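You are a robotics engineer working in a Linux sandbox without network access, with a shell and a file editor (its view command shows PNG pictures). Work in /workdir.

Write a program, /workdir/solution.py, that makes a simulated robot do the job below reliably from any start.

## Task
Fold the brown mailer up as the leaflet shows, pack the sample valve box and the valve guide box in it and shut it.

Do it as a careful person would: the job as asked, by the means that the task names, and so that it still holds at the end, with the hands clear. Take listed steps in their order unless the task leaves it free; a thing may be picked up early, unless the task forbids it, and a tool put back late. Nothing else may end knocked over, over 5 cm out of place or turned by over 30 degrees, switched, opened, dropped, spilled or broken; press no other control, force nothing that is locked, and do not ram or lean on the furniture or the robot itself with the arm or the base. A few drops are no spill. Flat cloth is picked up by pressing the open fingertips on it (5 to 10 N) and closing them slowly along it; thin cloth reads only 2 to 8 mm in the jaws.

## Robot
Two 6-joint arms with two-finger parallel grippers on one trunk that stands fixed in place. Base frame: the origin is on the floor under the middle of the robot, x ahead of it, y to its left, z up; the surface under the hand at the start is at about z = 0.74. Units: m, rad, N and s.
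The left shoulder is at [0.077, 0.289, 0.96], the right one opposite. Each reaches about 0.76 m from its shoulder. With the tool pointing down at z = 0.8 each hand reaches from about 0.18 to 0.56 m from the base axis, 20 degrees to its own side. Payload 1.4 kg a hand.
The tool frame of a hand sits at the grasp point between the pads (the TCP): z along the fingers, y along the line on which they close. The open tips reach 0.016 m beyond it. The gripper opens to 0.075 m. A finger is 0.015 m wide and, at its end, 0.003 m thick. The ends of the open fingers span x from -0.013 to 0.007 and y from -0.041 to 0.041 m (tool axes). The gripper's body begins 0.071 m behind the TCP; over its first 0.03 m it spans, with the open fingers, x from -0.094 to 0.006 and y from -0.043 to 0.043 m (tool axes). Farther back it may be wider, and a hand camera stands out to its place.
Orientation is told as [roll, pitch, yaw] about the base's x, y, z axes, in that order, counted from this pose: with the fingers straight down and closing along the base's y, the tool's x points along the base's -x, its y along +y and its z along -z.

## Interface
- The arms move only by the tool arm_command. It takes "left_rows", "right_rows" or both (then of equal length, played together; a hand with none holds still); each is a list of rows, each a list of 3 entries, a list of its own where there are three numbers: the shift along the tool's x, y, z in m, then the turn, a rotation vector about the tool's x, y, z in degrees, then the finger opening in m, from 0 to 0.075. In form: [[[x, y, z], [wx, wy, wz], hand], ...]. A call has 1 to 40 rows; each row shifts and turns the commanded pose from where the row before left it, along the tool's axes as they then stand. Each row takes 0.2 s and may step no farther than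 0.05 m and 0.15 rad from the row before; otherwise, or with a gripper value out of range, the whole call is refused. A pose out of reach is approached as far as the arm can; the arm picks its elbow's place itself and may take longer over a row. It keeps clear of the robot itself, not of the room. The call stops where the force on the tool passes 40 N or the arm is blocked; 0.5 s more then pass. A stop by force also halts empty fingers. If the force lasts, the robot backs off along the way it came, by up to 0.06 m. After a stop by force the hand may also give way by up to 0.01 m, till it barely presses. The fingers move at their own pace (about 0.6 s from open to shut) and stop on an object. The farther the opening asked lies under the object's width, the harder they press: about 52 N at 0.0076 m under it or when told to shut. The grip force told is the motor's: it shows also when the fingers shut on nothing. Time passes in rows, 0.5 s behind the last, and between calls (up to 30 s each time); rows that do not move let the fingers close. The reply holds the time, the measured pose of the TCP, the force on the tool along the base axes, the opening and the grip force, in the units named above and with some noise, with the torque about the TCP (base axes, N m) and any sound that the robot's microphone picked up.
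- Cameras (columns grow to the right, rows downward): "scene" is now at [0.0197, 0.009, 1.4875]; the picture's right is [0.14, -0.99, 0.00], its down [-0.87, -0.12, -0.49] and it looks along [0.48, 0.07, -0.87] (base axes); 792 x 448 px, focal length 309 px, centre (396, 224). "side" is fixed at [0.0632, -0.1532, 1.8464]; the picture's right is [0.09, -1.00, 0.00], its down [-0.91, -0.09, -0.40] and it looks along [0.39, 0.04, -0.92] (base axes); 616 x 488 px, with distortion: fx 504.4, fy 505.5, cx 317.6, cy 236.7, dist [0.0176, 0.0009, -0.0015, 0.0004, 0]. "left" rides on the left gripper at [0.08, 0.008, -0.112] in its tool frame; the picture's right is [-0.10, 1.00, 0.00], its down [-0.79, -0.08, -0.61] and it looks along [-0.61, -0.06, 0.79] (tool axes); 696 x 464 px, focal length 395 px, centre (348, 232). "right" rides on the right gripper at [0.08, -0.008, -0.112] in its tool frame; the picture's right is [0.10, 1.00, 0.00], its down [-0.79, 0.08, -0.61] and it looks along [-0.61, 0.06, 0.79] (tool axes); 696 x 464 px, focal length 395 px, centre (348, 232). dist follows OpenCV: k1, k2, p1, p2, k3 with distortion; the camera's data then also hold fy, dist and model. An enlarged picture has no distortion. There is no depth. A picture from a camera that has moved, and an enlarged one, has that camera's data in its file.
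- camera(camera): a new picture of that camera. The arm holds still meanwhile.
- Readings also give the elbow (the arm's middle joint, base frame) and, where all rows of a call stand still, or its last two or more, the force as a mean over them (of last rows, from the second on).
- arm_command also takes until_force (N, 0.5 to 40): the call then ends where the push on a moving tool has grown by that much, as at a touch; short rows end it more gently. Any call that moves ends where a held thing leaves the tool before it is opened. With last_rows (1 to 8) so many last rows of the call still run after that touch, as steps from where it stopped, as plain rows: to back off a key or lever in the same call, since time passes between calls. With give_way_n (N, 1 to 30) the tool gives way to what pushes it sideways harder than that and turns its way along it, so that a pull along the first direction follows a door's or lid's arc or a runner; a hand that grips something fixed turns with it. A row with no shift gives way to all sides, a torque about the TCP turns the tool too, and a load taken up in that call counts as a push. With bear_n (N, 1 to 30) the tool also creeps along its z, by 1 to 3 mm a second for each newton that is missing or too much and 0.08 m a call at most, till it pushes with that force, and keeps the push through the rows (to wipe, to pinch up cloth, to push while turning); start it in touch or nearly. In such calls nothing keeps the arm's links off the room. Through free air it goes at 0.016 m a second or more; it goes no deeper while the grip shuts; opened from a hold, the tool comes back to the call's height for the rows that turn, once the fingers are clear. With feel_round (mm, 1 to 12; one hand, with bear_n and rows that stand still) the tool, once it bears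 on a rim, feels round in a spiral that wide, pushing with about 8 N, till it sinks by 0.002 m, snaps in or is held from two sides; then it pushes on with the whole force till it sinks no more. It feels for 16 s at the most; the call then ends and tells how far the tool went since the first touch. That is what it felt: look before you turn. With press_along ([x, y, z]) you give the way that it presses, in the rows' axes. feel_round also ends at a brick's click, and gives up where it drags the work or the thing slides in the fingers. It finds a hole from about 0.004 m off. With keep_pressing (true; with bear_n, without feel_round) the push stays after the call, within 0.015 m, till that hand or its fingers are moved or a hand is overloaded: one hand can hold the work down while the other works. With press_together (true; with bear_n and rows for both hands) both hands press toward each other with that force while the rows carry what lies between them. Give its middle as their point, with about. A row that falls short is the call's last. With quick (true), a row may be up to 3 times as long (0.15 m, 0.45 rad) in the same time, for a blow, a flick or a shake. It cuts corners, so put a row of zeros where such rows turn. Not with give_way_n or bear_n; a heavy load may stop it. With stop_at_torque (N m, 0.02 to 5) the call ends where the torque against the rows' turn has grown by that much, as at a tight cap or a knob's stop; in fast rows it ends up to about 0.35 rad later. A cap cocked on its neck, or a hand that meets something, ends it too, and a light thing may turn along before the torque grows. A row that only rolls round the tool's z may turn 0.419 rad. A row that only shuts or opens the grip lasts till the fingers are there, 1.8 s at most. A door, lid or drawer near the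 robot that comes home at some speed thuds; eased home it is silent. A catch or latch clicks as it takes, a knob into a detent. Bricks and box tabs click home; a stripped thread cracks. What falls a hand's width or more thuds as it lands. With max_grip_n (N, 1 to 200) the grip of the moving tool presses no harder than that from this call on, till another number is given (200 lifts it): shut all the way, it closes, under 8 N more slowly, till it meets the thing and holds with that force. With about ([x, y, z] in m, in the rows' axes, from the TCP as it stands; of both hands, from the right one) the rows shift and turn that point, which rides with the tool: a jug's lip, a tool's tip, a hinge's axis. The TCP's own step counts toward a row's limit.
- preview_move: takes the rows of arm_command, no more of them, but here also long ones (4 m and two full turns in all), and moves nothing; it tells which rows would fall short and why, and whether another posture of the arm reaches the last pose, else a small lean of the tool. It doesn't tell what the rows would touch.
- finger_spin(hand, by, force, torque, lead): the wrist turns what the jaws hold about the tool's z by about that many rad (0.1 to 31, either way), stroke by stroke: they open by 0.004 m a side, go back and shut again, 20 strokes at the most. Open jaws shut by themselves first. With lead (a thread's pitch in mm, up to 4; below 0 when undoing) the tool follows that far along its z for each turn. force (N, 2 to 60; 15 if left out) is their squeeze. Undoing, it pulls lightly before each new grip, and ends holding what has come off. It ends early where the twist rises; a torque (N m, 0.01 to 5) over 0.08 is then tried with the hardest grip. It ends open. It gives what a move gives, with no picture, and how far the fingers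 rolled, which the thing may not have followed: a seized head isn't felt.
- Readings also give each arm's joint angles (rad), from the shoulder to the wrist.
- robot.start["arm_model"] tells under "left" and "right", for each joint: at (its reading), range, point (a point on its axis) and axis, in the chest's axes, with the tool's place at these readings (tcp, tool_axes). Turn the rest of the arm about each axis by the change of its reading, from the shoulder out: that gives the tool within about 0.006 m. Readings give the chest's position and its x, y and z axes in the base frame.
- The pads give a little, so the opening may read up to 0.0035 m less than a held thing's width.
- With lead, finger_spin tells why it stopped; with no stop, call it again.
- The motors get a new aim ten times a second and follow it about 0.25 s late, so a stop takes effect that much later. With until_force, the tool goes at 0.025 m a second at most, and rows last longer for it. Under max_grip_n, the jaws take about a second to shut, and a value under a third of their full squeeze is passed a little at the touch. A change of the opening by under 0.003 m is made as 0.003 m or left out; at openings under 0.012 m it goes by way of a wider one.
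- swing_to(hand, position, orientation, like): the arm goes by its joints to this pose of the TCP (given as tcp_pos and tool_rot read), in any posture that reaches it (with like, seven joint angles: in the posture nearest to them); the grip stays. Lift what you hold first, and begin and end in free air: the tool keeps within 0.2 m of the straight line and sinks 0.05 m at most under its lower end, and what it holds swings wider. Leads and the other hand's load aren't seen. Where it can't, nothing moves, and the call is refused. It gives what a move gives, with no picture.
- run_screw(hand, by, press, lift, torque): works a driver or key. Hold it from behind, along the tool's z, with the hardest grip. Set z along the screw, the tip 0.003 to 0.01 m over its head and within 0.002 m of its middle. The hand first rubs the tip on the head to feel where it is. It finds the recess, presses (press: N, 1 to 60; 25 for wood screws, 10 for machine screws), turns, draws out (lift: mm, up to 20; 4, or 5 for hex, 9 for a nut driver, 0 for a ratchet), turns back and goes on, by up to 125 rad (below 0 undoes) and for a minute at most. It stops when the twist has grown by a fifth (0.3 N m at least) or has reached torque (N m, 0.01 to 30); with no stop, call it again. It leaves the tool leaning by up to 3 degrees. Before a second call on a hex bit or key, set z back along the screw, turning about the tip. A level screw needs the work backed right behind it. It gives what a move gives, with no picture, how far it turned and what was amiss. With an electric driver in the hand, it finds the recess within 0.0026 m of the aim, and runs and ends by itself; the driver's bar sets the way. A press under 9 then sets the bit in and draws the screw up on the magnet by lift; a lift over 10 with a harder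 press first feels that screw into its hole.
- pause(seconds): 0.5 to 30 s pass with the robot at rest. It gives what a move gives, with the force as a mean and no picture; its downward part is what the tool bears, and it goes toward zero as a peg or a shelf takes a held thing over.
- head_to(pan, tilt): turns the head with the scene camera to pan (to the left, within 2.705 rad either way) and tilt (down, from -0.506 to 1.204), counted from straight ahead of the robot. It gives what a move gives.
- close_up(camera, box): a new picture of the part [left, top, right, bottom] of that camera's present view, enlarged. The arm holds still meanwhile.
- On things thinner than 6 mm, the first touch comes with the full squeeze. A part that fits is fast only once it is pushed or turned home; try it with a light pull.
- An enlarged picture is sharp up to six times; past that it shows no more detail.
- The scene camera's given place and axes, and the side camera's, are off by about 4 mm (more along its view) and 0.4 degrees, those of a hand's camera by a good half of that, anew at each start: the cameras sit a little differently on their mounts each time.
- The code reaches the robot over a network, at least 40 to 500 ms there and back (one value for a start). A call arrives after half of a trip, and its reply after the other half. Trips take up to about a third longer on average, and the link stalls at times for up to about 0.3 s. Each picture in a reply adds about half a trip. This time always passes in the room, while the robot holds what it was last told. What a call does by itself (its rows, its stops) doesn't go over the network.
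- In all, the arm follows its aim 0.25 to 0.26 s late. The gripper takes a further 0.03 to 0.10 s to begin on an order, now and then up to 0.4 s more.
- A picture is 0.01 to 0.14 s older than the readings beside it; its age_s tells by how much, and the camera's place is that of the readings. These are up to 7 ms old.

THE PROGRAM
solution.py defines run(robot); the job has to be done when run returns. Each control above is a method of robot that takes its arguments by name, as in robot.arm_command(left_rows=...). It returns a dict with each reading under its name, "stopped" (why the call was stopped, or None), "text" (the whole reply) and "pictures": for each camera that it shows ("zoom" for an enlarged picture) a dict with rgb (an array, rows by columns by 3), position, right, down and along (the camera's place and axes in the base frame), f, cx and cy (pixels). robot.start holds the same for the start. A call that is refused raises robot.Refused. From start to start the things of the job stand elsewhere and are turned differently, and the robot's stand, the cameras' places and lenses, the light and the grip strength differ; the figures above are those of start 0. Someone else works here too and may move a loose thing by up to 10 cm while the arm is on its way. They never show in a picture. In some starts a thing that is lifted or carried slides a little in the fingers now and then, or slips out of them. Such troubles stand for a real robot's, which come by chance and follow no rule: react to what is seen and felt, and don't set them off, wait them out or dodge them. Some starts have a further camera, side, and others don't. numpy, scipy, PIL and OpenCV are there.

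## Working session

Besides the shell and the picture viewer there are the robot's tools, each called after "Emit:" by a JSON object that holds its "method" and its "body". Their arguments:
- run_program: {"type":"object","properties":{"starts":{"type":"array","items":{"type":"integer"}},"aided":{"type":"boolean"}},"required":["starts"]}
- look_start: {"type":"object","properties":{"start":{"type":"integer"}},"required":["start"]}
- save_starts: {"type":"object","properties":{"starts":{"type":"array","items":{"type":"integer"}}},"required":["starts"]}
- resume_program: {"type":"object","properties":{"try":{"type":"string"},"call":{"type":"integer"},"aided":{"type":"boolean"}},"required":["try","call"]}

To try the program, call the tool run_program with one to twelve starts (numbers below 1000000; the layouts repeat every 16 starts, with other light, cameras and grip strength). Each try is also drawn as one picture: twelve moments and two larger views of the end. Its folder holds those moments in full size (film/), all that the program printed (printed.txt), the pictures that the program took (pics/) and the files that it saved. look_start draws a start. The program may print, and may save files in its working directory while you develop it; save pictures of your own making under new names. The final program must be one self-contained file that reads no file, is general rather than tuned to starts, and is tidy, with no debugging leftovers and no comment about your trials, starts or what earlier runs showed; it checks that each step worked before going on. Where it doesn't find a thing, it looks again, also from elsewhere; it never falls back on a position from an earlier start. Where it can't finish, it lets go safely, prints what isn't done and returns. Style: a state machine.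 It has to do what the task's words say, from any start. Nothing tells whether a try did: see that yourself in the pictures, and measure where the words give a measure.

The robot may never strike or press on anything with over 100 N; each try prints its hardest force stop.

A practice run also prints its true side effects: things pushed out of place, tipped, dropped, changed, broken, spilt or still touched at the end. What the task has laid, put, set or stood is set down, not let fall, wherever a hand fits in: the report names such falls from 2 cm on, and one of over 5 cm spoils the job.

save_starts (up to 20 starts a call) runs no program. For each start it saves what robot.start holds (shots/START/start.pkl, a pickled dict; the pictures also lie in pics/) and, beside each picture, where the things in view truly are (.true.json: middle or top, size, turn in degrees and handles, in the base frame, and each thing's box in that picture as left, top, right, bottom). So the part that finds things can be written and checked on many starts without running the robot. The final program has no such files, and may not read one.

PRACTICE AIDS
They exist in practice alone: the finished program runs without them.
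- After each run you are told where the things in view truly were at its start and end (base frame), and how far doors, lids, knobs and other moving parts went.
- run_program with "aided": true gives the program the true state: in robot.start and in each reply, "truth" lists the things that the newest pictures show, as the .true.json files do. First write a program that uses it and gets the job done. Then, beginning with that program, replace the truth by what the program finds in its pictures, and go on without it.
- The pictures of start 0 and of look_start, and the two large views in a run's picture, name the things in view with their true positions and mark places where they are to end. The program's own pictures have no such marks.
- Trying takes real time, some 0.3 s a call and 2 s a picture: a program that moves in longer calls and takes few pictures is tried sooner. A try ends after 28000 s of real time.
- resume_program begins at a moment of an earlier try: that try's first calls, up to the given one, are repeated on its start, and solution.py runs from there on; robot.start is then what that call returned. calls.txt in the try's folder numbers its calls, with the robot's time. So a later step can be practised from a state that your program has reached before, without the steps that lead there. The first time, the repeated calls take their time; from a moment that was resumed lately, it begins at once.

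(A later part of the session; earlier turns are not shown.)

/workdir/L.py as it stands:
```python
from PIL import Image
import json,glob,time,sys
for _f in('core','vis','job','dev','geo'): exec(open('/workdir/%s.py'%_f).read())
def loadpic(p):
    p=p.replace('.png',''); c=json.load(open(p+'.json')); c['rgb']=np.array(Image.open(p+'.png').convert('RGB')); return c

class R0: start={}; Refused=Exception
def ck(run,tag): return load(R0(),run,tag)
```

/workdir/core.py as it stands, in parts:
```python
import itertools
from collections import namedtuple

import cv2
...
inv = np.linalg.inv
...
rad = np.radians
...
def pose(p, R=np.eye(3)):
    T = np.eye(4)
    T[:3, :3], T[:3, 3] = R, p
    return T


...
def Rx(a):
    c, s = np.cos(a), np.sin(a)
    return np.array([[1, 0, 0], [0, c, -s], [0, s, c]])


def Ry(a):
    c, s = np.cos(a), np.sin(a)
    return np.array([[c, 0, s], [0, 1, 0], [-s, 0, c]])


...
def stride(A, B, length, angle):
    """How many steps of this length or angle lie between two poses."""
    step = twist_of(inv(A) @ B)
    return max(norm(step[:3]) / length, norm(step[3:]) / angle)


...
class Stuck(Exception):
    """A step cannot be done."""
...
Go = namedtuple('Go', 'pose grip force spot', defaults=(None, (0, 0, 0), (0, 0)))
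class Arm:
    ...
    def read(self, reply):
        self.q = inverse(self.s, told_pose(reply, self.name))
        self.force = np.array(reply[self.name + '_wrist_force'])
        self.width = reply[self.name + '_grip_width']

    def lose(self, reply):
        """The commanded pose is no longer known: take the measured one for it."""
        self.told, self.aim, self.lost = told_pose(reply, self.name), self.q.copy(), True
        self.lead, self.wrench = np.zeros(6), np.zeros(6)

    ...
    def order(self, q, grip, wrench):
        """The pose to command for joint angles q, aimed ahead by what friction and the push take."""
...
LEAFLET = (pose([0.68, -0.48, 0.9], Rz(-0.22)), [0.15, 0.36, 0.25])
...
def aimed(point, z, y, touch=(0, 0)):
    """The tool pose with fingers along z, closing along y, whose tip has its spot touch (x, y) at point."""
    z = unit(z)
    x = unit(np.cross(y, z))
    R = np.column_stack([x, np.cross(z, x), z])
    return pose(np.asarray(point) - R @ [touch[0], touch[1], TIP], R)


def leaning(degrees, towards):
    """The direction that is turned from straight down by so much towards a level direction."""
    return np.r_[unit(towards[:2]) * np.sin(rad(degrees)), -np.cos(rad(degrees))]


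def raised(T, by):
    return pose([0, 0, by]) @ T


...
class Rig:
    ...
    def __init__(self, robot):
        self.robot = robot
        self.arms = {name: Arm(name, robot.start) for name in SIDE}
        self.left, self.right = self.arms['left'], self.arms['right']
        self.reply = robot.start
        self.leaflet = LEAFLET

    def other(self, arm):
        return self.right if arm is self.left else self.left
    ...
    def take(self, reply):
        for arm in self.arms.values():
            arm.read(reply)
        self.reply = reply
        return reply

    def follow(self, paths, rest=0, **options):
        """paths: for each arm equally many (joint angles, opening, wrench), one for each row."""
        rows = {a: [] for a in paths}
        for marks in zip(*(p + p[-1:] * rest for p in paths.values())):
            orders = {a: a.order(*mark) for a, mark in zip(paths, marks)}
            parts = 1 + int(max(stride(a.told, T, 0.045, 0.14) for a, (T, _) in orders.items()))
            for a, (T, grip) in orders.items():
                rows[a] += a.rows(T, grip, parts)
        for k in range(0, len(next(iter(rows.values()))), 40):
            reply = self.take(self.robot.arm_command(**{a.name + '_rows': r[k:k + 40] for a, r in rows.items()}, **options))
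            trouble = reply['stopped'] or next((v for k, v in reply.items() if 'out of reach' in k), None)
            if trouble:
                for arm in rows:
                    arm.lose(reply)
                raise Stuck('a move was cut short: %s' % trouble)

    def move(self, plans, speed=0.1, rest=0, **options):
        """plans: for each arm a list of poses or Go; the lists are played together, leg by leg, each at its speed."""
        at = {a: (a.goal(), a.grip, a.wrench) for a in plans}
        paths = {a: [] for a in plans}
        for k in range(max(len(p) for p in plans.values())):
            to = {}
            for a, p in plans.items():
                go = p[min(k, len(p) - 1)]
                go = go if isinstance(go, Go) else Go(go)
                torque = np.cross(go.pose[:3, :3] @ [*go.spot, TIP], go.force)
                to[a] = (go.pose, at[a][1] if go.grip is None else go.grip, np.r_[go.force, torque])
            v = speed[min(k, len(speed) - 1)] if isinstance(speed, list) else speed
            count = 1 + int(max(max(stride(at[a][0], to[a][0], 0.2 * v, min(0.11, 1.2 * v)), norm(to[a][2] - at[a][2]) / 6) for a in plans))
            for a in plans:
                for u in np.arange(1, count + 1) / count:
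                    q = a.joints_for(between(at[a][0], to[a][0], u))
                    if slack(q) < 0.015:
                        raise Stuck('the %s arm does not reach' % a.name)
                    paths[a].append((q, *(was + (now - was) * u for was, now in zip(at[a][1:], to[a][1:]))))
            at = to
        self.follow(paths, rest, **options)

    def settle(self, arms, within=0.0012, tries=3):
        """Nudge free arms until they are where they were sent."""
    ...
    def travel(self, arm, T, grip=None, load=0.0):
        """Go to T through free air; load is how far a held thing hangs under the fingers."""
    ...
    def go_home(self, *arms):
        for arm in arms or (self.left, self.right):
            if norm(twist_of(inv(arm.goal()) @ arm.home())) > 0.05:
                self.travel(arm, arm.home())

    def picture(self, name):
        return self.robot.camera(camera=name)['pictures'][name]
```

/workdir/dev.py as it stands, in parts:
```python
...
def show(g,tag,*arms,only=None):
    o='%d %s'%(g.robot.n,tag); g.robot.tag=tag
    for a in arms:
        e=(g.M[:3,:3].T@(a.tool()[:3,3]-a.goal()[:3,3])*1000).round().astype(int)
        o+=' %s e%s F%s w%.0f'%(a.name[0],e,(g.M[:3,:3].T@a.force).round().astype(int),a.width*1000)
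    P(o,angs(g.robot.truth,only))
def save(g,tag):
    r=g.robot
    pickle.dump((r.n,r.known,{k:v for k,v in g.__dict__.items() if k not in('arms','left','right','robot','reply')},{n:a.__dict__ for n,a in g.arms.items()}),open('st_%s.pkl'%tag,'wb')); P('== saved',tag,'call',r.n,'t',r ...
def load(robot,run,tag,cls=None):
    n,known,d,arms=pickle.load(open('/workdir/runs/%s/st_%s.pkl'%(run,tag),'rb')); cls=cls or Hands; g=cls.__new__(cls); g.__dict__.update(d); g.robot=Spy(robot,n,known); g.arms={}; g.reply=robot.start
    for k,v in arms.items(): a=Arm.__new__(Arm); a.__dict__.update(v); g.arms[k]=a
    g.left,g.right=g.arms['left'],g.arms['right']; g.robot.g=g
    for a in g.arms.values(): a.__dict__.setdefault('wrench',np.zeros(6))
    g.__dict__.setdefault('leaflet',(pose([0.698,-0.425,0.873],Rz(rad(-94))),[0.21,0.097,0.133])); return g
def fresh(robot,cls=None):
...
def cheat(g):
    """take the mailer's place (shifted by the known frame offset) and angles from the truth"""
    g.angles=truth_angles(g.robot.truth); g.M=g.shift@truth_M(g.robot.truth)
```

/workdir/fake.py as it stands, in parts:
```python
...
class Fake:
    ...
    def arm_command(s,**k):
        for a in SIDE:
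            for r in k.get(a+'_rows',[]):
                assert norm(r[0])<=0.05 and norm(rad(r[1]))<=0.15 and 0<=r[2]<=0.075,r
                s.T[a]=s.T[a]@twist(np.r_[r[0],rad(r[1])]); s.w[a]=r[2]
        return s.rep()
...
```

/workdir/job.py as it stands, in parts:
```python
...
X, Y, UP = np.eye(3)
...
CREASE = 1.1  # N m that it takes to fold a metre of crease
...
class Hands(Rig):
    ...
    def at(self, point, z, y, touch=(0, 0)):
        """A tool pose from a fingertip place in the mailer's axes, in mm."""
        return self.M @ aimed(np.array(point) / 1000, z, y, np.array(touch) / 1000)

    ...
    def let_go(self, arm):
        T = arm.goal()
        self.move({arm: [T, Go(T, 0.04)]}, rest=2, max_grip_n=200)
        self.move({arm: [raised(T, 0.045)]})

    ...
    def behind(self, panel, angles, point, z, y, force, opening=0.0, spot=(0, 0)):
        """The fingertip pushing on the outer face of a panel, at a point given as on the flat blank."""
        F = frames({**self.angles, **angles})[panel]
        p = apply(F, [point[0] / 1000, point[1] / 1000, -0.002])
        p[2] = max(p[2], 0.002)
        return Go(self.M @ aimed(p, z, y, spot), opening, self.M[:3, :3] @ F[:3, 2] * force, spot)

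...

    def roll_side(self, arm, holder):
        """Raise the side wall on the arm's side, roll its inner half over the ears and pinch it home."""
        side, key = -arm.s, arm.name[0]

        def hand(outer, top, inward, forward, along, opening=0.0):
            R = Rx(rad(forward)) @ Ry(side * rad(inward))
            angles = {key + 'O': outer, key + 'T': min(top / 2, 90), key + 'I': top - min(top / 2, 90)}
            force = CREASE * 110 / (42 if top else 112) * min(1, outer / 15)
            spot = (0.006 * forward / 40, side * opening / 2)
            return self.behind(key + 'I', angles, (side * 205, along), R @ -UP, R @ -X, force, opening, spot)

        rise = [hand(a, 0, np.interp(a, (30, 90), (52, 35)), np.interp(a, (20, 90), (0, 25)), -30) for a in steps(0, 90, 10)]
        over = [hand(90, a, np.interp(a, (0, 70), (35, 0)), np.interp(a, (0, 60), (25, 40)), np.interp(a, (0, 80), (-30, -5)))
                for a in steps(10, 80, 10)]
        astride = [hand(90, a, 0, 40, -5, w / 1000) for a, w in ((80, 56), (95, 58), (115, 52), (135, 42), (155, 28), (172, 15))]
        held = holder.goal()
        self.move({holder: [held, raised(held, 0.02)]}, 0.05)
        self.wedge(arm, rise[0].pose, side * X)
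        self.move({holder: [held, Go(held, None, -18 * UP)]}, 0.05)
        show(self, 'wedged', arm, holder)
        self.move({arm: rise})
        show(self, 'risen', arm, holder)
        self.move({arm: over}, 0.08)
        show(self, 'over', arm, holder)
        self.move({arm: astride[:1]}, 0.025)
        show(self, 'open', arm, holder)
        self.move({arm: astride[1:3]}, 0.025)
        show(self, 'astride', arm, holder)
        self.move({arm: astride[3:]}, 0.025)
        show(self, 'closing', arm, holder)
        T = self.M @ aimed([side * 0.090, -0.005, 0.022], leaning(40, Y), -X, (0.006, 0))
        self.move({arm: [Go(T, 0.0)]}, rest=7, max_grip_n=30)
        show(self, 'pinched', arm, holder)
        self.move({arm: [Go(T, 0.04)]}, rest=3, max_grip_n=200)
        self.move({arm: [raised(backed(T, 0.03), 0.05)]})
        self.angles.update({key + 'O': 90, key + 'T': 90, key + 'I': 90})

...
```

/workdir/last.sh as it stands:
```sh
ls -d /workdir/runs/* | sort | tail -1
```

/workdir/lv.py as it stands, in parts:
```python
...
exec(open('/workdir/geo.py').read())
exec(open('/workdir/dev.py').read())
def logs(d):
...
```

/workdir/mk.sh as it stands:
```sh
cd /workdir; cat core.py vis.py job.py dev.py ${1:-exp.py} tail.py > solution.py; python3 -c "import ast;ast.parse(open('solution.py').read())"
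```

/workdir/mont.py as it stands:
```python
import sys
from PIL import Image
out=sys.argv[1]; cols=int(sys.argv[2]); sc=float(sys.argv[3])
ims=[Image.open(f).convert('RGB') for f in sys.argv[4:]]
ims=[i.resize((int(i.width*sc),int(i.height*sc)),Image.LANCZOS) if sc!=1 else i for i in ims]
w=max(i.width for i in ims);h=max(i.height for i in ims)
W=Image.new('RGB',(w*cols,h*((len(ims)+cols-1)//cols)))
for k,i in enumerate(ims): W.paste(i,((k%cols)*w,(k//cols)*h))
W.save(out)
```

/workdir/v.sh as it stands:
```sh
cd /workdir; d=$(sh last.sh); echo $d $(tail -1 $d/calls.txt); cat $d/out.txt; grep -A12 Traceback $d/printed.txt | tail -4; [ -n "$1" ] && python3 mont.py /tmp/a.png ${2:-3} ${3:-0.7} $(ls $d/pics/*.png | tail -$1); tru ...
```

```bash
cd /workdir; sh v.sh 1 1 1
```

```text
/workdir/runs/033_start13 272 747.9 s close_up
246 hold l e[ 4 -2  0] F[ 0  0 14] w3 B=69 F=86 T=19 lBE=96 lFE=91 rBE=97 rFE=92 M(375 -1 1)-89/0
249 back l e[ 4 -3  0] F[-1  0 14] w3 r e[1 2 0] F[-1 -3  0] w0 B=85 F=85 T=19 lBE=96 lFE=91 rBE=97 rFE=92 M(376 -1 1)-89/0
== saved S call 249 t 699.8
258 wedged r e[12  8  0] F[8 2 4] w0 l e[ -3 -12  -6] F[-2 -1 26] w3 B=81 F=86 T=19 lBE=96 lFE=91 rBE=97 rFE=92 rO=3 rT=2 M(370 3 1)-89/0
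259 risen r e[-1  1  1] F[ 1  1 -1] w0 l e[ -3 -12  -5] F[-1 -2 23] w3 B=81 F=86 T=19 lBE=96 lFE=91 rBE=97 rFE=92 rI=6 rO=82 rT=7 M(370 3 1)-89/0
260 over r e[ 5 -3 -5] F[ 1 -2  2] w0 l e[ -3 -12  -5] F[-1 -2 22] w3 B=81 F=86 T=19 lBE=96 lFE=91 rBE=97 rFE=92 rI=12 rO=90 rT=65 M(370 3 0)-89/0
261 open r e[-2 -3 -4] F[ 0 -1  1] w56 l e[ -3 -12  -5] F[-2  0 23] w3 B=81 F=86 T=19 lBE=96 lFE=91 rBE=97 rFE=92 rI=10 rO=86 rT=74 M(370 3 1)-89/0
262 astride r e[-2 -2  0] F[-2 -1  5] w54 l e[ -3 -12  -5] F[-2 -1 24] w3 B=82 F=86 T=19 lBE=96 lFE=91 rBE=106 rFE=92 rI=45 rO=89 rT=64 M(370 3 0)-89/0
263 closing r e[0 0 3] F[ 0 -5 10] w16 l e[ -3 -12  -6] F[-2  0 25] w3 B=83 F=86 T=19 lBE=96 lFE=91 rBE=90 rFE=90 rI=93 rO=90 rT=76 M(370 3 0)-89/0
264 pinched r e[-3  1  4] F[ 0 -3  8] w9 l e[ -3 -12  -6] F[ 0 -1 22] w3 B=83 F=86 T=19 lBE=96 lFE=91 rBE=90 rFE=90 rI=110 rO=90 rT=70 M(370 3 0)-89/0
266 rolled l e[ -3 -12  -6] F[-3 -1 23] w3 r e[1 1 0] F[ 1  1 -2] w40 B=83 F=86 T=19 lBE=96 lFE=91 rBE=87 rFE=89 rI=59 rO=51 rT=42 M(370 3 1)-89/0
271 side B=83 F=86 T=19 lBE=96 lFE=91 rBE=87 rFE=89 rI=59 rO=51 rT=42 M(370 3 0)-89/0
== saved Rr call 271 t 747.4
```

```bash
cd /workdir; python3 lv.py - 250 259 | sed 's/T=19 lBE=96 lFE=91//'
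```

```text
250 l[-29 -63  67] e[ 1 -3  1] F[ 1  1 -1] w3 r[166  77 118] e[1 2 0] F[ 0 -1  1] w0 B=82 F=78  rBE=97 rFE=92 M(370 3 9)-89/8
251 l[-29 -63  67] e[ 1 -3  1] F[ 0  1 -1] w3 r[240 -29  42] e[0 1 0] F[-1  0  0] w0 B=82 F=78  rBE=97 rFE=92 M(370 3 10)-89/8
252 l[-29 -63  67] e[ 1 -3  1] F[ 0  0 -1] w3 r[241 -27   7] e[ 1  3 -2] F[-1 -1  0] w0 B=82 F=78  rBE=97 rFE=92 M(370 3 10)-89/8
253 l[-29 -63  67] e[ 1 -3  1] F[ 1  0 -1] w3 r[239 -33   7] e[-1 -3 -2] F[-1  0  0] w0 B=82 F=78  rBE=97 rFE=92 M(370 3 10)-89/8
254 l[-29 -63  67] e[ 1 -3  1] F[0 0 0] w3 r[240 -32   8] e[ 0 -2 -1] F[ 0 -1 -1] w0 B=82 F=78  rBE=97 rFE=92 M(370 3 10)-89/8
255 l[-29 -62  67] e[ 1 -2  1] F[ 0  0 -1] w3 r[240 -28  11] e[0 2 2] F[ 0  1 -1] w0 B=82 F=78  rBE=97 rFE=92 M(370 3 10)-89/8
256 l[-28 -62  67] e[ 2 -2  1] F[-1  1 -1] w3 r[241 -27   2] e[1 3 0] F[0 1 1] w0 B=82 F=78  rBE=97 rFE=92 M(370 3 10)-89/8
257 l[-29 -62  67] e[ 1 -3  1] F[-1  0  0] w3 r[218 -21   1] e[12  8  0] F[6 0 4] w0 B=82 F=78  rBE=97 rFE=92 M(370 3 10)-89/8
258 l[-33 -72  40] e[ -3 -12  -6] F[-2 -1 26] w3 r[217 -22   1] e[12  8  0] F[8 2 4] w0 B=81 F=86  rBE=97 rFE=92 rO=3 rT=2 M(370 3 1)-89/0
259 l[-33 -73  40] e[ -3 -12  -5] F[-1 -2 23] w3 r[ 96 -26 116] e[-1  1  1] F[ 1  1 -1] w0 B=81 F=86  rBE=97 rFE=92 rI=6 rO=82 rT=7 M(370 3 1)-89/0
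```

View /tmp/a.png

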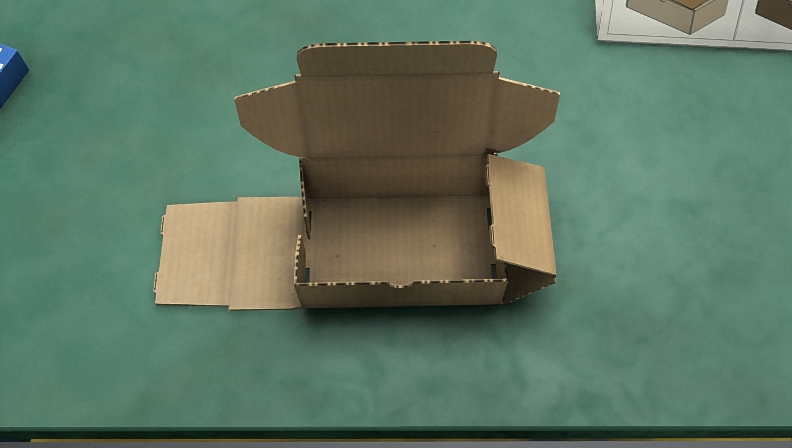

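```bash
cd /workdir
python3 - <<'E'
s=open('/workdir/job.py').read()
s=s.replace("(side * 205, along)","(side * np.interp(outer, (20, 90), (212, 205)), along)")
s=s.replace("np.interp(a, (20, 90), (0, 25)), -30) for","np.interp(a, (20, 90), (0, 25)), -35) for").replace("(0, 80), (-30, -5)","(0, 80), (-35, -5)")
s=s.replace("raised(held, 0.02)]}, 0.05)","raised(held, 0.025)]}, 0.05)")
s=s.replace("""        T = self.M @ aimed([side * 0.090, -0.005, 0.022]""","""        return
        T = self.M @ aimed([side * 0.090, -0.005, 0.022]""")
open('/workdir/job.py','w').write(s)
E
cat > exp.py <<'E'
def run(robot):
    g=load(robot,'033_start13','S'); L,R=g.left,g.right
    O=['B','F','rO','rT','rI','rBE','rFE']
    _s=show
    def sh(g,tag,*a,**k):
        _s(g,tag,*a,only=O)
        if tag in('over','closing'): save(g,tag)
    globals()['show']=sh
    a=R; h=L
    g.roll_side(a,h)
    T=g.M@aimed([0.090,-0.005,0.024],leaning(40,Y),-X,(0.006,0))
    g.move({a:[Go(T,0.0)]},rest=7,max_grip_n=8); show(g,'pinched',a)
    for z in (3,6,9,12):
        g.move({a:[Go(raised(T,-z/1000),None,-z*UP)]},0.02,rest=1); show(g,'down%d'%z,a)
    g.move({a:[Go(raised(T,-z/1000),0.04)]},rest=3,max_grip_n=200); show(g,'open',a)
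E
sh mk.sh; python3 fake.py 13
```

```text
dry run ok
```

Emit:
{"method": "resume_program", "body": {"try": "033_start13", "call": 249, "aided": true}}

```text
start 13: the program ran to its end; ended at 727 s after 13 calls; force stops 0; side effects: sample box front is still touched; sample box right side is still touched; sample box right inner is still touched; picture: runs/034_start13/film.png
truly, at the start (base frame, m): brown mailer middle [0.356, -0.043, 0.741], turned -91.0 degrees; sample valve box middle [0.353, 0.221, 0.757], turned -167.0 degrees; brown mailer inside top [0.36, -0.043, 0.743], turned -91.0 degrees; valve guide box middle [0.416, -0.375, 0.75], turned 103.0 degrees; brown mailer left front ear middle [0.27, 0.073, 0.741], turned to -0.0 degrees (shut 90.0, open 0.0); brown mailer left outer wall middle [0.357, 0.082, 0.741], turned to -0.0 degrees (shut 90.0, open 0.0); brown mailer left wall top middle [0.357, 0.117, 0.741], turned to 0.0 degrees (shut 90.0, open 0.0); brown mailer left inner wall middle [0.358, 0.151, 0.741], turned to 0.0 degrees (shut 90.0, open 0.0); brown mailer right front ear middle [0.268, -0.157, 0.741], turned to -0.0 degrees (shut 90.0, open 0.0); brown mailer right outer wall middle [0.354, -0.168, 0.741], turned to -0.0 degrees (shut 90.0, open 0.0); brown mailer right wall top middle [0.354, -0.203, 0.741], turned to 0.0 degrees (shut 90.0, open 0.0); brown mailer front wall middle [0.268, -0.042, 0.741], turned to 0.0 degrees (shut 90.0, open 0.0); brown mailer right inner wall middle [0.354, -0.237, 0.741], turned to 0.0 degrees (shut 90.0, open 0.0); brown mailer left back ear middle [0.444, 0.071, 0.741], turned to 0.0 degrees (shut 90.0, open 0.0); brown mailer right back ear middle [0.441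, -0.159, 0.741], turned to 0.0 degrees (shut 90.0, open 0.0); brown mailer back wall middle [0.444, -0.044, 0.741], turned to -0.0 degrees (shut 90.0, open 0.0)
truly, at the end (base frame, m): brown mailer middle [0.371, 0.002, 0.742], turned -89.0 degrees; sample valve box middle [0.529, 0.435, 0.757], turned 158.0 degrees; brown mailer inside top [0.375, 0.002, 0.743], turned -89.0 degrees; valve guide box middle [0.386, -0.476, 0.75], turned 179.0 degrees; brown mailer right inner wall middle [0.373, -0.081, 0.776], turned to 102.1 degrees (shut 90.0, open 0.0); brown mailer right outer wall middle [0.373, -0.091, 0.774], turned to 90.0 degrees (shut 90.0, open 0.0); brown mailer right wall top middle [0.373, -0.088, 0.806], turned to 71.1 degrees (shut 90.0, open 0.0); brown mailer right front ear middle [0.339, -0.089, 0.774], turned to 89.6 degrees (shut 90.0, open 0.0); brown mailer right back ear middle [0.409, -0.087, 0.775], turned to 90.8 degrees (shut 90.0, open 0.0); brown mailer front wall middle [0.312, 0.001, 0.773], turned to 86.1 degrees (shut 90.0, open 0.0); brown mailer left front ear middle [0.335, 0.091, 0.774], turned to 90.6 degrees (shut 90.0, open 0.0); brown mailer back wall middle [0.432, 0.004, 0.773], turned to 81.8 degrees (shut 90.0, open 0.0); brown mailer right lid wing middle [0.445, -0.101, 0.859], turned to 1.5 degrees (shut 90.0, open 0.0); brown mailer left back ear middle [0.405, 0.09, 0.775], turned to 95.9 degrees (shut 90.0, open 0.0); brown mailer left outer wall middle [0.368, 0.127, 0.742], turned to 0.5 degrees (shut 90.0, open 0.0); brown mailer lid middle [0.443, 0.004, 0.858], turned to 1.1 degrees (shut 90.0, open 0.0)
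truly, parts that move: brown mailer left front ear turns from 90 (shut) to 0 (open) degrees: -0 at the start, -0 to 90.6 on the way, 90.6 at the end; brown mailer left outer wall turns from 90 (shut) to 0 (open) degrees: -0 at the start, -0 to 0.7 on the way, 0.5 at the end; brown mailer left wall top turns from 90 (shut) to 0 (open) degrees: 0 at the start, 0 to 0 on the way, -0 at the end; brown mailer left inner wall turns from 90 (shut) to 0 (open) degrees: 0 at the start, 0 to 0 on the way, -0 at the end; brown mailer right front ear turns from 90 (shut) to 0 (open) degrees: -0 at the start, -0 to 92.4 on the way, 89.6 at the end; brown mailer right outer wall turns from 90 (shut) to 0 (open) degrees: -0 at the start, -0 to 90.5 on the way, 90 at the end; brown mailer right wall top turns from 90 (shut) to 0 (open) degrees: 0 at the start, -0.2 to 73.8 on the way, 71.1 at the end; brown mailer front wall turns from 90 (shut) to 0 (open) degrees: 0 at the start, 0 to 87.3 on the way, 86.1 at the end
```

```bash
cd /workdir; sh v.sh
```

```text
/workdir/runs/034_start13 262 726.8 s arm_command
257 wedged r e[8 6 0] F[3 2 3] w0 l e[ -3 -12  -6] F[-1 -1 23] w3 B=80 F=86 rBE=97 rFE=92 rO=2 M(370 3 1)-89/0
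258 risen r e[0 2 2] F[1 1 0] w0 l e[ -3 -12  -5] F[ 0 -2 22] w3 B=80 F=86 rBE=97 rFE=92 rI=7 rO=82 rT=7 M(370 3 1)-89/0
259 over r e[ 4 -3 -5] F[ 2 -2  3] w0 l e[ -3 -12  -5] F[ 0 -1 22] w3 B=80 F=86 rBE=97 rFE=92 rI=13 rO=90 rT=65 M(370 3 0)-89/0
== saved over call 259 t 719.7
260 open r e[-2 -4 -5] F[-1  1  2] w56 l e[ -3 -12  -5] F[ 0 -1 22] w3 B=80 F=86 rBE=97 rFE=92 rI=10 rO=86 rT=74 M(370 3 1)-89/0
261 astride r e[ 1 -3 -2] F[-1  0  4] w54 l e[ -3 -12  -5] F[-1 -1 23] w3 B=81 F=86 rBE=98 rFE=92 rI=56 rO=88 rT=60 M(370 3 0)-89/0
  ~ 262 stopped in row 8 (right hand) the held thing left the tool; the commanded pose is now the measured o
EXC Stuck a move was cut short: stopped in row 8 (right hand): the held thing left the tool; the commanded pose is now the measured one [('run', 1018), ('roll_side', 830), ('move', 346), ('follow', 324)]
```

```bash
cd /workdir; python3 - <<'E'
s=open('/workdir/core.py').read()
a=s.index('    def follow('); b=s.index('    def move(')
s=s[:a]+'''    def follow(self, paths, rest=0, **options):
        """paths: for each arm equally many (joint angles, opening, wrench), one for each row."""
        marks = list(zip(*(p + p[-1:] * rest for p in paths.values())))
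        rows, origin = {a: [] for a in paths}, []
        for index, mark in enumerate(marks):
            orders = {a: a.order(*m) for a, m in zip(paths, mark)}
            parts = 1 + int(max(stride(a.told, T, 0.045, 0.14) for a, (T, _) in orders.items()))
            origin += [index] * parts
            for a, (T, grip) in orders.items():
                rows[a] += a.rows(T, grip, parts)
        for k in range(0, len(origin), 40):
            reply = self.take(self.robot.arm_command(**{a.name + '_rows': r[k:k + 40] for a, r in rows.items()}, **options))
            trouble = reply['stopped'] or next((v for k, v in reply.items() if 'out of reach' in k), None)
            if trouble:
                row = re.search(r'row (\\d+)', trouble)
                row = min(k + int(row.group(1)), len(origin)) - 1 if row else k
                for arm in rows:
                    arm.lose(reply)
                    arm.grip = rows[arm][row][2]
                if 'left the tool' not in trouble or self.carrying:
                    raise Stuck('a move was cut short: %s' % trouble)
                ahead = marks[origin[row] + 1:]
                return ahead and self.follow({a: list(path) for a, path in zip(paths, zip(*ahead))}, **options)

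'''+s[b:]
s=s.replace("import itertools\n","import itertools\nimport re\n").replace("        self.leaflet = LEAFLET\n","        self.leaflet = LEAFLET\n        self.carrying = False\n")
open('/workdir/core.py','w').write(s)
s=open('/workdir/dev.py').read()
s=s.replace("    g.__dict__.setdefault('leaflet'","    g.__dict__.setdefault('carrying',False)\n    g.__dict__.setdefault('leaflet'")
open('/workdir/dev.py','w').write(s)
E
cat > exp.py <<'E'
def run(robot):
    g=load(robot,'034_start13','over'); L,R=g.left,g.right
    O=['B','F','rO','rT','rI','rBE','rFE']
    def sh(tag): show(g,tag,a,only=O)
    a=R; h=L; side=1; key='r'
    def hand(T,I,d,inward=0,opening=0.0):
        Rr=Rx(rad(40))@Ry(side*rad(inward))
        return g.behind('rI',{'rO':90,'rT':T,'rI':I},(163+d,-5),Rr@-UP,Rr@-X,CREASE*110/d,opening/1000,(0.006,side*opening/2000))
    for T,I,d,w in((80,10,36,0),(90,15,30,0),(80,10,30,44),(90,15,33,46),(90,30,37,46),(90,45,41,42),(90,60,44,33),(90,75,47,22),(90,85,49,14)):
        g.move({a:[hand(T,I,d,0,w)]},0.025); sh('%d %d %d'%(T,I,w))
    save(g,'cl')
    T=g.M@aimed([0.090,-0.005,0.018],leaning(40,Y),-X,(0.006,0))
    g.move({a:[Go(T,0.0)]},rest=7,max_grip_n=8); sh('pinched')
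    for z in (3,6,9):
        g.move({a:[Go(raised(T,-z/1000),None,-z*UP)]},0.02,rest=1); sh('down%d'%z)
    g.move({a:[Go(raised(T,-z/1000),0.04)]},rest=3,max_grip_n=200); sh('open')
E
sh mk.sh; python3 fake.py 13
```

```text
dry run ok
```

Emit:
{"method": "resume_program", "body": {"try": "034_start13", "call": 259, "aided": true}}

```text
start 13: the program ran to its end; ended at 738 s after 13 calls; force stops 0; side effects: sample box front is still touched; sample box right inner is still touched; picture: runs/035_start13/film.png
truly, at the start (base frame, m): brown mailer middle [0.356, -0.043, 0.741], turned -91.0 degrees; sample valve box middle [0.353, 0.221, 0.757], turned -167.0 degrees; brown mailer inside top [0.36, -0.043, 0.743], turned -91.0 degrees; valve guide box middle [0.416, -0.375, 0.75], turned 103.0 degrees; brown mailer left front ear middle [0.27, 0.073, 0.741], turned to -0.0 degrees (shut 90.0, open 0.0); brown mailer left outer wall middle [0.357, 0.082, 0.741], turned to -0.0 degrees (shut 90.0, open 0.0); brown mailer left wall top middle [0.357, 0.117, 0.741], turned to 0.0 degrees (shut 90.0, open 0.0); brown mailer left inner wall middle [0.358, 0.151, 0.741], turned to 0.0 degrees (shut 90.0, open 0.0); brown mailer right front ear middle [0.268, -0.157, 0.741], turned to -0.0 degrees (shut 90.0, open 0.0); brown mailer right outer wall middle [0.354, -0.168, 0.741], turned to -0.0 degrees (shut 90.0, open 0.0); brown mailer right wall top middle [0.354, -0.203, 0.741], turned to 0.0 degrees (shut 90.0, open 0.0); brown mailer front wall middle [0.268, -0.042, 0.741], turned to 0.0 degrees (shut 90.0, open 0.0); brown mailer right inner wall middle [0.354, -0.237, 0.741], turned to 0.0 degrees (shut 90.0, open 0.0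); brown mailer left back ear middle [0.444, 0.071, 0.741], turned to 0.0 degrees (shut 90.0, open 0.0); brown mailer right back ear middle [0.441, -0.159, 0.741], turned to 0.0 degrees (shut 90.0, open 0.0); brown mailer back wall middle [0.444, -0.044, 0.741], turned to -0.0 degrees (shut 90.0, open 0.0)
truly, at the end (base frame, m): brown mailer middle [0.372, -0.004, 0.744], turned -90.0 degrees; sample valve box middle [0.529, 0.435, 0.757], turned 158.0 degrees; brown mailer inside top [0.376, -0.004, 0.746], turned -90.0 degrees; valve guide box middle [0.386, -0.476, 0.75], turned 179.0 degrees; brown mailer front wall middle [0.313, -0.004, 0.776], turned to 84.9 degrees (shut 90.0, open 0.0); brown mailer right inner wall middle [0.374, -0.076, 0.808], turned to 36.3 degrees (shut 90.0, open 0.0); brown mailer right back ear middle [0.408, -0.089, 0.778], turned to 98.6 degrees (shut 90.0, open 0.0); brown mailer back wall middle [0.433, -0.003, 0.775], turned to 83.9 degrees (shut 90.0, open 0.0); brown mailer left front ear middle [0.338, 0.086, 0.775], turned to 90.5 degrees (shut 90.0, open 0.0); brown mailer lid middle [0.443, -0.001, 0.861], turned to 0.2 degrees (shut 90.0, open 0.0); brown mailer right wall top middle [0.374, -0.109, 0.809], turned to 72.9 degrees (shut 90.0, open 0.0); brown mailer right outer wall middle [0.373, -0.105, 0.777], turned to 75.1 degrees (shut 90.0, open 0.0); brown mailer right lid wing middle [0.443, -0.106, 0.863], turned to 1.5 degrees (shut 90.0, open 0.0); brown mailer right front ear middle [0.339, -0.093, 0.779], turned to 92.6 degrees (shut 90.0, open 0.0); brown mailer left back ear middle [0.407, 0.084, 0.775], turned to 95.8 degrees (shut 90.0, open 0.0); brown mailer left outer wall middle [0.371, 0.121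, 0.743], turned to 1.4 degrees (shut 90.0, open 0.0)
truly, parts that move: brown mailer left front ear turns from 90 (shut) to 0 (open) degrees: -0 at the start, -0 to 90.6 on the way, 90.5 at the end; brown mailer left outer wall turns from 90 (shut) to 0 (open) degrees: -0 at the start, -0 to 1.6 on the way, 1.4 at the end; brown mailer left wall top turns from 90 (shut) to 0 (open) degrees: 0 at the start, 0 to 0 on the way, 0 at the end; brown mailer left inner wall turns from 90 (shut) to 0 (open) degrees: 0 at the start, 0 to 0 on the way, 0 at the end; brown mailer right front ear turns from 90 (shut) to 0 (open) degrees: -0 at the start, -0 to 98.9 on the way, 92.6 at the end; brown mailer right outer wall turns from 90 (shut) to 0 (open) degrees: -0 at the start, -0 to 90.8 on the way, 75.1 at the end; brown mailer right wall top turns from 90 (shut) to 0 (open) degrees: 0 at the start, -0.2 to 78.5 on the way, 72.9 at the end; brown mailer front wall turns from 90 (shut) to 0 (open) degrees: 0 at the start, 0 to 86.5 on the way, 84.9 at the end
```

```bash
cd /workdir; sh v.sh
```

```text
/workdir/runs/035_start13 272 737.5 s arm_command
260 80 10 0 r e[ 2 -3 -4] F[0 1 4] w0 B=80 F=86 rBE=97 rFE=92 rI=15 rO=90 rT=78 M(370 3 0)-89/0
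261 90 15 0 r e[ 1 -3 -3] F[-2 -1  5] w0 B=81 F=86 rBE=90 rFE=92 rI=37 rO=87 rT=77 M(370 3 0)-89/0
262 80 10 44 r e[-6 -1 -2] F[-2  2  2] w44 B=81 F=86 rBE=85 rFE=92 rI=33 rO=72 rT=73 M(370 3 1)-89/0
263 90 15 46 r e[-4  0  7] F[ 0 -2 10] w46 B=81 F=86 rBE=86 rFE=92 rI=36 rO=72 rT=72 M(370 3 0)-89/0
264 90 30 46 r e[-2  0 16] F[ 0 -9 19] w46 B=81 F=86 rBE=86 rFE=92 rI=36 rO=72 rT=71 M(370 3 0)-89/0
265 90 45 42 r e[-3  4 25] F[ -1 -13  25] w43 B=81 F=86 rBE=89 rFE=92 rI=35 rO=74 rT=72 M(370 3 0)-89/0
266 90 60 33 r e[-6 10 32] F[  0 -14  26] w33 B=82 F=86 rBE=96 rFE=92 rI=27 rO=76 rT=78 M(370 3 0)-89/0
267 90 75 22 r e[-11  43  43] F[-1  1 13] w22 B=82 F=86 rBE=94 rFE=92 rI=27 rO=76 rT=78 M(370 3 0)-89/0
268 90 85 14 r e[-14  44  46] F[-2  0 12] w14 B=82 F=86 rBE=95 rFE=92 rI=29 rO=76 rT=77 M(370 3 0)-89/0
== saved cl call 268 t 731.4
269 pinched r e[-29  38  42] F[-2 -1  6] w0 B=84 F=86 rBE=108 rFE=92 rI=35 rO=82 rT=72 M(370 3 0)-89/0
270 down3 r e[-35  36  39] F[-2  1 10] w0 B=88 F=86 rBE=125 rFE=92 rI=40 rO=89 rT=68 M(370 3 0)-89/0
271 down6 r e[-36  36  40] F[-2 -1 14] w0 B=90 F=86 rBE=129 rFE=99 rI=42 rO=91 rT=66 M(370 3 0)-89/0
  ~ 272 stopped in row 2 (right hand) the arm was blocked; the commanded pose is now the measured one
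EXC Stuck a move was cut short: stopped in row 2 (right hand): the arm was blocked; the commanded pose is now the measured one [('run', 1034), ('move', 356), ('follow', 332)]
```

```bash
cd /workdir
python3 - <<'E'
s=open('/workdir/job.py').read()
b=s.index('    def roll_side(')
s=s[:b]+'''    def side_grasp(self, arm, along, height):
        return self.at([-arm.s * 90, along, height], leaning(42, Y), -X, (6, 0))

    def hold_ears(self, arm):
        """Take both ears on the arm's side and draw them down, which stands the front and back walls upright."""
        high, low = self.side_grasp(arm, 18, 28), self.side_grasp(arm, 18, 12)
        self.travel(arm, raised(high, 0.06), 0.05)
        self.move({arm: [high]})
        self.settle([arm], 0.002)
        self.move({arm: [Go(high, 0.0)]}, rest=9, max_grip_n=4)
        show(self, 'light', arm)
        self.move({arm: [Go(low, None, -5 * UP)]}, 0.022)
        show(self, 'drawn', arm)
        self.move({arm: [Go(low, None, -5 * UP)]}, rest=3, max_grip_n=35)

'''+s[b:]
s=s.replace("""        self.move({holder: [held, raised(held, 0.025)]}, 0.05)
""","""        edge = self.M @ pose([-side * 0.093, 0, 0])
        self.move({holder: [held, edge @ pose([0, 0, 0], Ry(-side * rad(5.5))) @ inv(edge) @ held]}, 0.05)
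        show(self, 'tilted', arm, holder)
""").replace("Go(held, None, -18 * UP)","Go(held, None, -12 * UP)")
s=s.replace("np.interp(a, (20, 90), (0, 25)), -35) for","np.interp(a, (20, 90), (0, 25)), -30) for").replace("(0, 80), (-35, -5)","(0, 80), (-30, -5)")
s=s.replace("""        return
        T = self.M @ aimed([side * 0.090, -0.005, 0.022]""","""        T = self.M @ aimed([side * 0.090, -0.005, 0.020]""")
s=s.replace("rest=7, max_grip_n=30)\n        show(self, 'pinched', arm, holder)","rest=7, max_grip_n=8)\n        show(self, 'pinched', arm, holder)\n        self.move({arm: [Go(raised(T, -0.008), None, -8 * UP)]}, 0.022)\n        show(self, 'slid', arm, holder)")
open('/workdir/job.py','w').write(s)
E
cat > exp.py <<'E'
def run(robot):
    g=load(robot,'033_start13','S'); L,R=g.left,g.right
    O=['B','F','rO','rT','rI','rBE','rFE','lBE','lFE']
    _s=show
    def sh(g,tag,*a,**k):
        _s(g,tag,*a,only=O)
        if tag in('over','closing'): save(g,tag)
    globals()['show']=sh
    g.go_home(R); g.let_go(L); g.go_home(L); g.picture('scene'); cheat(g); show(g,'free'); save(g,'G')
    g.hold_ears(L); show(g,'held',L); save(g,'H')
    g.roll_side(R,L); show(g,'done')
E
sh mk.sh; python3 fake.py 13 12
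```

```text
1046 let_go  l.tip/F=-2 l.finger/F=-2
1047 hold_ears travel l.finger/T=2 l.body/T=11
1047 hold_ears  l.finger/T=4 l.tip/lFE=4 l.tip/lBE=-3 l.finger/lFE=-2 l.finger/lBE=-6 l.tip/lO=6 l.body/lFE=4
1048 roll_side  l.tip/lFE=4 l.tip/lBE=-3 l.tip/lO=6 l.finger/lFE=-7 l.finger/lBE=-6 l.body/lFE=4
dry run ok
1048 roll_side  r.finger/table=11 r.tip/rI=-2 l.tip/lFE=3 l.tip/lBE=-3 l.tip/lO=6 l.finger/lFE=-5 l.finger/lBE=-6 l.body/lFE=4 r.body/LEFT=16 r.j5/LEFT=11 r.tip/rFE=-3 r.finger/rFE=-3 r.tip/rBE=2 r.finger/rBE=4 r.finger/F=5 r.body/rFE=6 r.tip/rO=6 r.body/F=8
```

```bash
cd /workdir; sed -i 's/self.travel(arm, raised(high, 0.06), 0.05)/self.travel(arm, backed(high, 0.07), 0.05)/; s/self.move({arm: \[raised(backed(T, 0.03), 0.05)\]})/self.move({arm: [backed(T, 0.08)]})/' job.py; sh mk.sh; python3 fake.py 13 12 | head -3
```

```text
1046 let_go  l.tip/F=-2 l.finger/F=-2
1047 hold_ears  l.tip/lFE=4 l.tip/lBE=-3 l.finger/lFE=-2 l.finger/lBE=-6 l.tip/lO=6 l.body/lFE=4
1048 roll_side  l.tip/lFE=4 l.tip/lBE=-3 l.tip/lO=6 l.finger/lFE=-7 l.finger/lBE=-6 l.body/lFE=4
```

Emit:
{"method": "resume_program", "body": {"try": "033_start13", "call": 249, "aided": true}}

```text
start 13: the program ran to its end; ended at 763 s after 25 calls; force stops 0; side effects: sample box left front ear is still touched; sample box left back ear is still touched; picture: runs/036_start13/film.png
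truly, at the start (base frame, m): brown mailer middle [0.356, -0.043, 0.741], turned -91.0 degrees; sample valve box middle [0.353, 0.221, 0.757], turned -167.0 degrees; brown mailer inside top [0.36, -0.043, 0.743], turned -91.0 degrees; valve guide box middle [0.416, -0.375, 0.75], turned 103.0 degrees; brown mailer left front ear middle [0.27, 0.073, 0.741], turned to -0.0 degrees (shut 90.0, open 0.0); brown mailer left outer wall middle [0.357, 0.082, 0.741], turned to -0.0 degrees (shut 90.0, open 0.0); brown mailer left wall top middle [0.357, 0.117, 0.741], turned to 0.0 degrees (shut 90.0, open 0.0); brown mailer left inner wall middle [0.358, 0.151, 0.741], turned to 0.0 degrees (shut 90.0, open 0.0); brown mailer right front ear middle [0.268, -0.157, 0.741], turned to -0.0 degrees (shut 90.0, open 0.0); brown mailer right outer wall middle [0.354, -0.168, 0.741], turned to -0.0 degrees (shut 90.0, open 0.0); brown mailer right wall top middle [0.354, -0.203, 0.741], turned to 0.0 degrees (shut 90.0, open 0.0); brown mailer front wall middle [0.268, -0.042, 0.741], turned to 0.0 degrees (shut 90.0, open 0.0); brown mailer right inner wall middle [0.354, -0.237, 0.741], turned to 0.0 degrees (shut 90.0, open 0.0); brown mailer left back ear middle [0.444, 0.071, 0.741], turned to 0.0 degrees (shut 90.0, open 0.0); brown mailer right back ear middle [0.441, -0.159, 0.741], turned to 0.0 degrees (shut 90.0, open 0.0); brown mailer back wall middle [0.444, -0.044, 0.741], turned to -0.0 degrees (shut 90.0, open 0.0)
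truly, at the end (base frame, m): brown mailer middle [0.38, 0.019, 0.741], turned -90.0 degrees; sample valve box middle [0.529, 0.435, 0.757], turned 158.0 degrees; brown mailer inside top [0.384, 0.02, 0.743], turned -90.0 degrees; valve guide box middle [0.386, -0.476, 0.75], turned 179.0 degrees; brown mailer left back ear middle [0.41, 0.108, 0.771], turned to 92.9 degrees (shut 90.0, open 0.0); brown mailer left front ear middle [0.346, 0.107, 0.774], turned to 95.7 degrees (shut 90.0, open 0.0); brown mailer left outer wall middle [0.38, 0.144, 0.742], turned to 0.5 degrees (shut 90.0, open 0.0); brown mailer right front ear middle [0.325, -0.096, 0.772], turned to 6.5 degrees (shut 90.0, open 0.0); brown mailer back wall middle [0.435, 0.02, 0.773], turned to 92.4 degrees (shut 90.0, open 0.0); brown mailer left lid wing middle [0.431, 0.125, 0.86], turned to 0.1 degrees (shut 90.0, open 0.0); brown mailer right inner wall middle [0.381, -0.152, 0.779], turned to 12.8 degrees (shut 90.0, open 0.0); brown mailer left inner wall middle [0.379, 0.214, 0.742], turned to -0.0 degrees (shut 90.0, open 0.0); brown mailer front wall middle [0.321, 0.019, 0.773], turned to 85.2 degrees (shut 90.0, open 0.0); brown mailer right outer wall middle [0.381, -0.105, 0.743], turned to 3.0 degrees (shut 90.0, open 0.0); brown mailer right lid wing middle [0.432, -0.086, 0.86], turned to -0.9 degrees (shut 90.0, open 0.0); brown mailer right back ear middle [0.411, -0.067, 0.771], turned to 96.5 degrees (shut 90.0, open 0.0)
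truly, parts that move: brown mailer left front ear turns from 90 (shut) to 0 (open) degrees: -0 at the start, -0 to 95.7 on the way, 95.7 at the end; brown mailer left outer wall turns from 90 (shut) to 0 (open) degrees: -0 at the start, -0 to 5.3 on the way, 0.5 at the end; brown mailer left wall top turns from 90 (shut) to 0 (open) degrees: 0 at the start, 0 to 0 on the way, 0 at the end; brown mailer left inner wall turns from 90 (shut) to 0 (open) degrees: 0 at the start, 0 to 0 on the way, -0 at the end; brown mailer right front ear turns from 90 (shut) to 0 (open) degrees: -0 at the start, -0 to 92.1 on the way, 6.5 at the end; brown mailer right outer wall turns from 90 (shut) to 0 (open) degrees: -0 at the start, -0.1 to 64.3 on the way, 3 at the end; brown mailer right wall top turns from 90 (shut) to 0 (open) degrees: 0 at the start, -0.2 to 98 on the way, 76.7 at the end; brown mailer front wall turns from 90 (shut) to 0 (open) degrees: 0 at the start, 0 to 85.5 on the way, 85.2 at the end
```

```bash
cd /workdir; sh v.sh
```

```text
/workdir/runs/036_start13 274 762.9 s arm_command
254 free B=85 F=86 lBE=96 lFE=91 rBE=97 rFE=92 M(376 -1 0)-89/0
== saved G call 254 t 713.9
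257 light l e[ 1  1 -1] F[0 0 1] w3 B=84 F=86 lBE=90 lFE=91 rBE=97 rFE=92 M(376 -1 0)-89/0
258 drawn l e[ 2 -3 -1] F[ 1 -1  7] w3 B=92 F=86 lBE=89 lFE=90 rBE=96 rFE=92 M(379 -1 1)-89/0
259 held l e[ 1 -3 -1] F[-1 -1 10] w2 B=92 F=86 lBE=89 lFE=90 rBE=96 rFE=92 M(379 -1 1)-89/0
== saved H call 259 t 730.4
260 tilted r e[0 1 4] F[0 1 0] w0 l e[0 0 1] F[1 0 1] w2 B=92 F=86 lBE=89 lFE=89 rBE=96 rFE=92 M(380 -1 9)-88/5
265 wedged r e[8 7 0] F[5 1 4] w0 l e[ 0 -5 -3] F[-1  0 13] w2 B=92 F=86 lBE=88 lFE=88 rBE=96 rFE=92 rO=3 M(382 1 0)-87/0
266 risen r e[ 29   2 -15] F[9 1 1] w0 l e[-2 -5 -3] F[-3 -2 18] w3 B=92 F=86 lBE=89 lFE=88 rBE=96 rFE=92 rI=4 rO=64 rT=5 M(380 3 3)-88/1
267 over r e[14 -2 -8] F[2 0 2] w0 l e[-14  -1  -3] F[-5 -1 13] w3 B=92 F=86 lBE=92 lFE=95 rBE=96 rFE=92 rI=31 rO=44 rT=83 M(381 20 0)-89/0
== saved over call 267 t 749.3
268 open r e[ 7 -7 -9] F[-1  1  0] w56 l e[-14  -1  -3] F[-5  0 15] w3 B=92 F=86 lBE=92 lFE=95 rBE=96 rFE=92 rI=19 rO=36 rT=61 M(381 20 0)-89/0
269 astride r e[ 24 -11 -12] F[2 0 2] w51 l e[-14  -1  -3] F[-6  0 15] w3 B=92 F=86 lBE=92 lFE=95 rBE=96 rFE=78 rI=22 rO=16 rT=77 M(381 20 0)-89/0
270 closing r e[31  0  0] F[ 1 -1  5] w15 l e[-14  -1  -3] F[-5 -3 16] w3 B=92 F=86 lBE=92 lFE=95 rBE=96 rFE=35 rI=18 rT=98 M(382 20 0)-89/0
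== saved closing call 270 t 755.8
271 pinched r e[31  2  3] F[ 4 -2  9] w8 l e[-14  -1  -3] F[-6  0 15] w3 B=92 F=86 lBE=93 lFE=95 rBE=96 rFE=33 rI=12 rT=96 M(382 20 0)-89/0
272 slid r e[39 -2 -3] F[ 3 -1 15] w2 l e[-13  -1  -3] F[-5  2 12] w3 B=92 F=86 lBE=93 lFE=95 rBE=96 rFE=9 rI=10 rT=90 M(381 20 0)-89/0
274 done B=92 F=85 lBE=93 lFE=96 rBE=96 rFE=6 rI=13 rO=3 rT=77 M(380 19 0)-90/0
```

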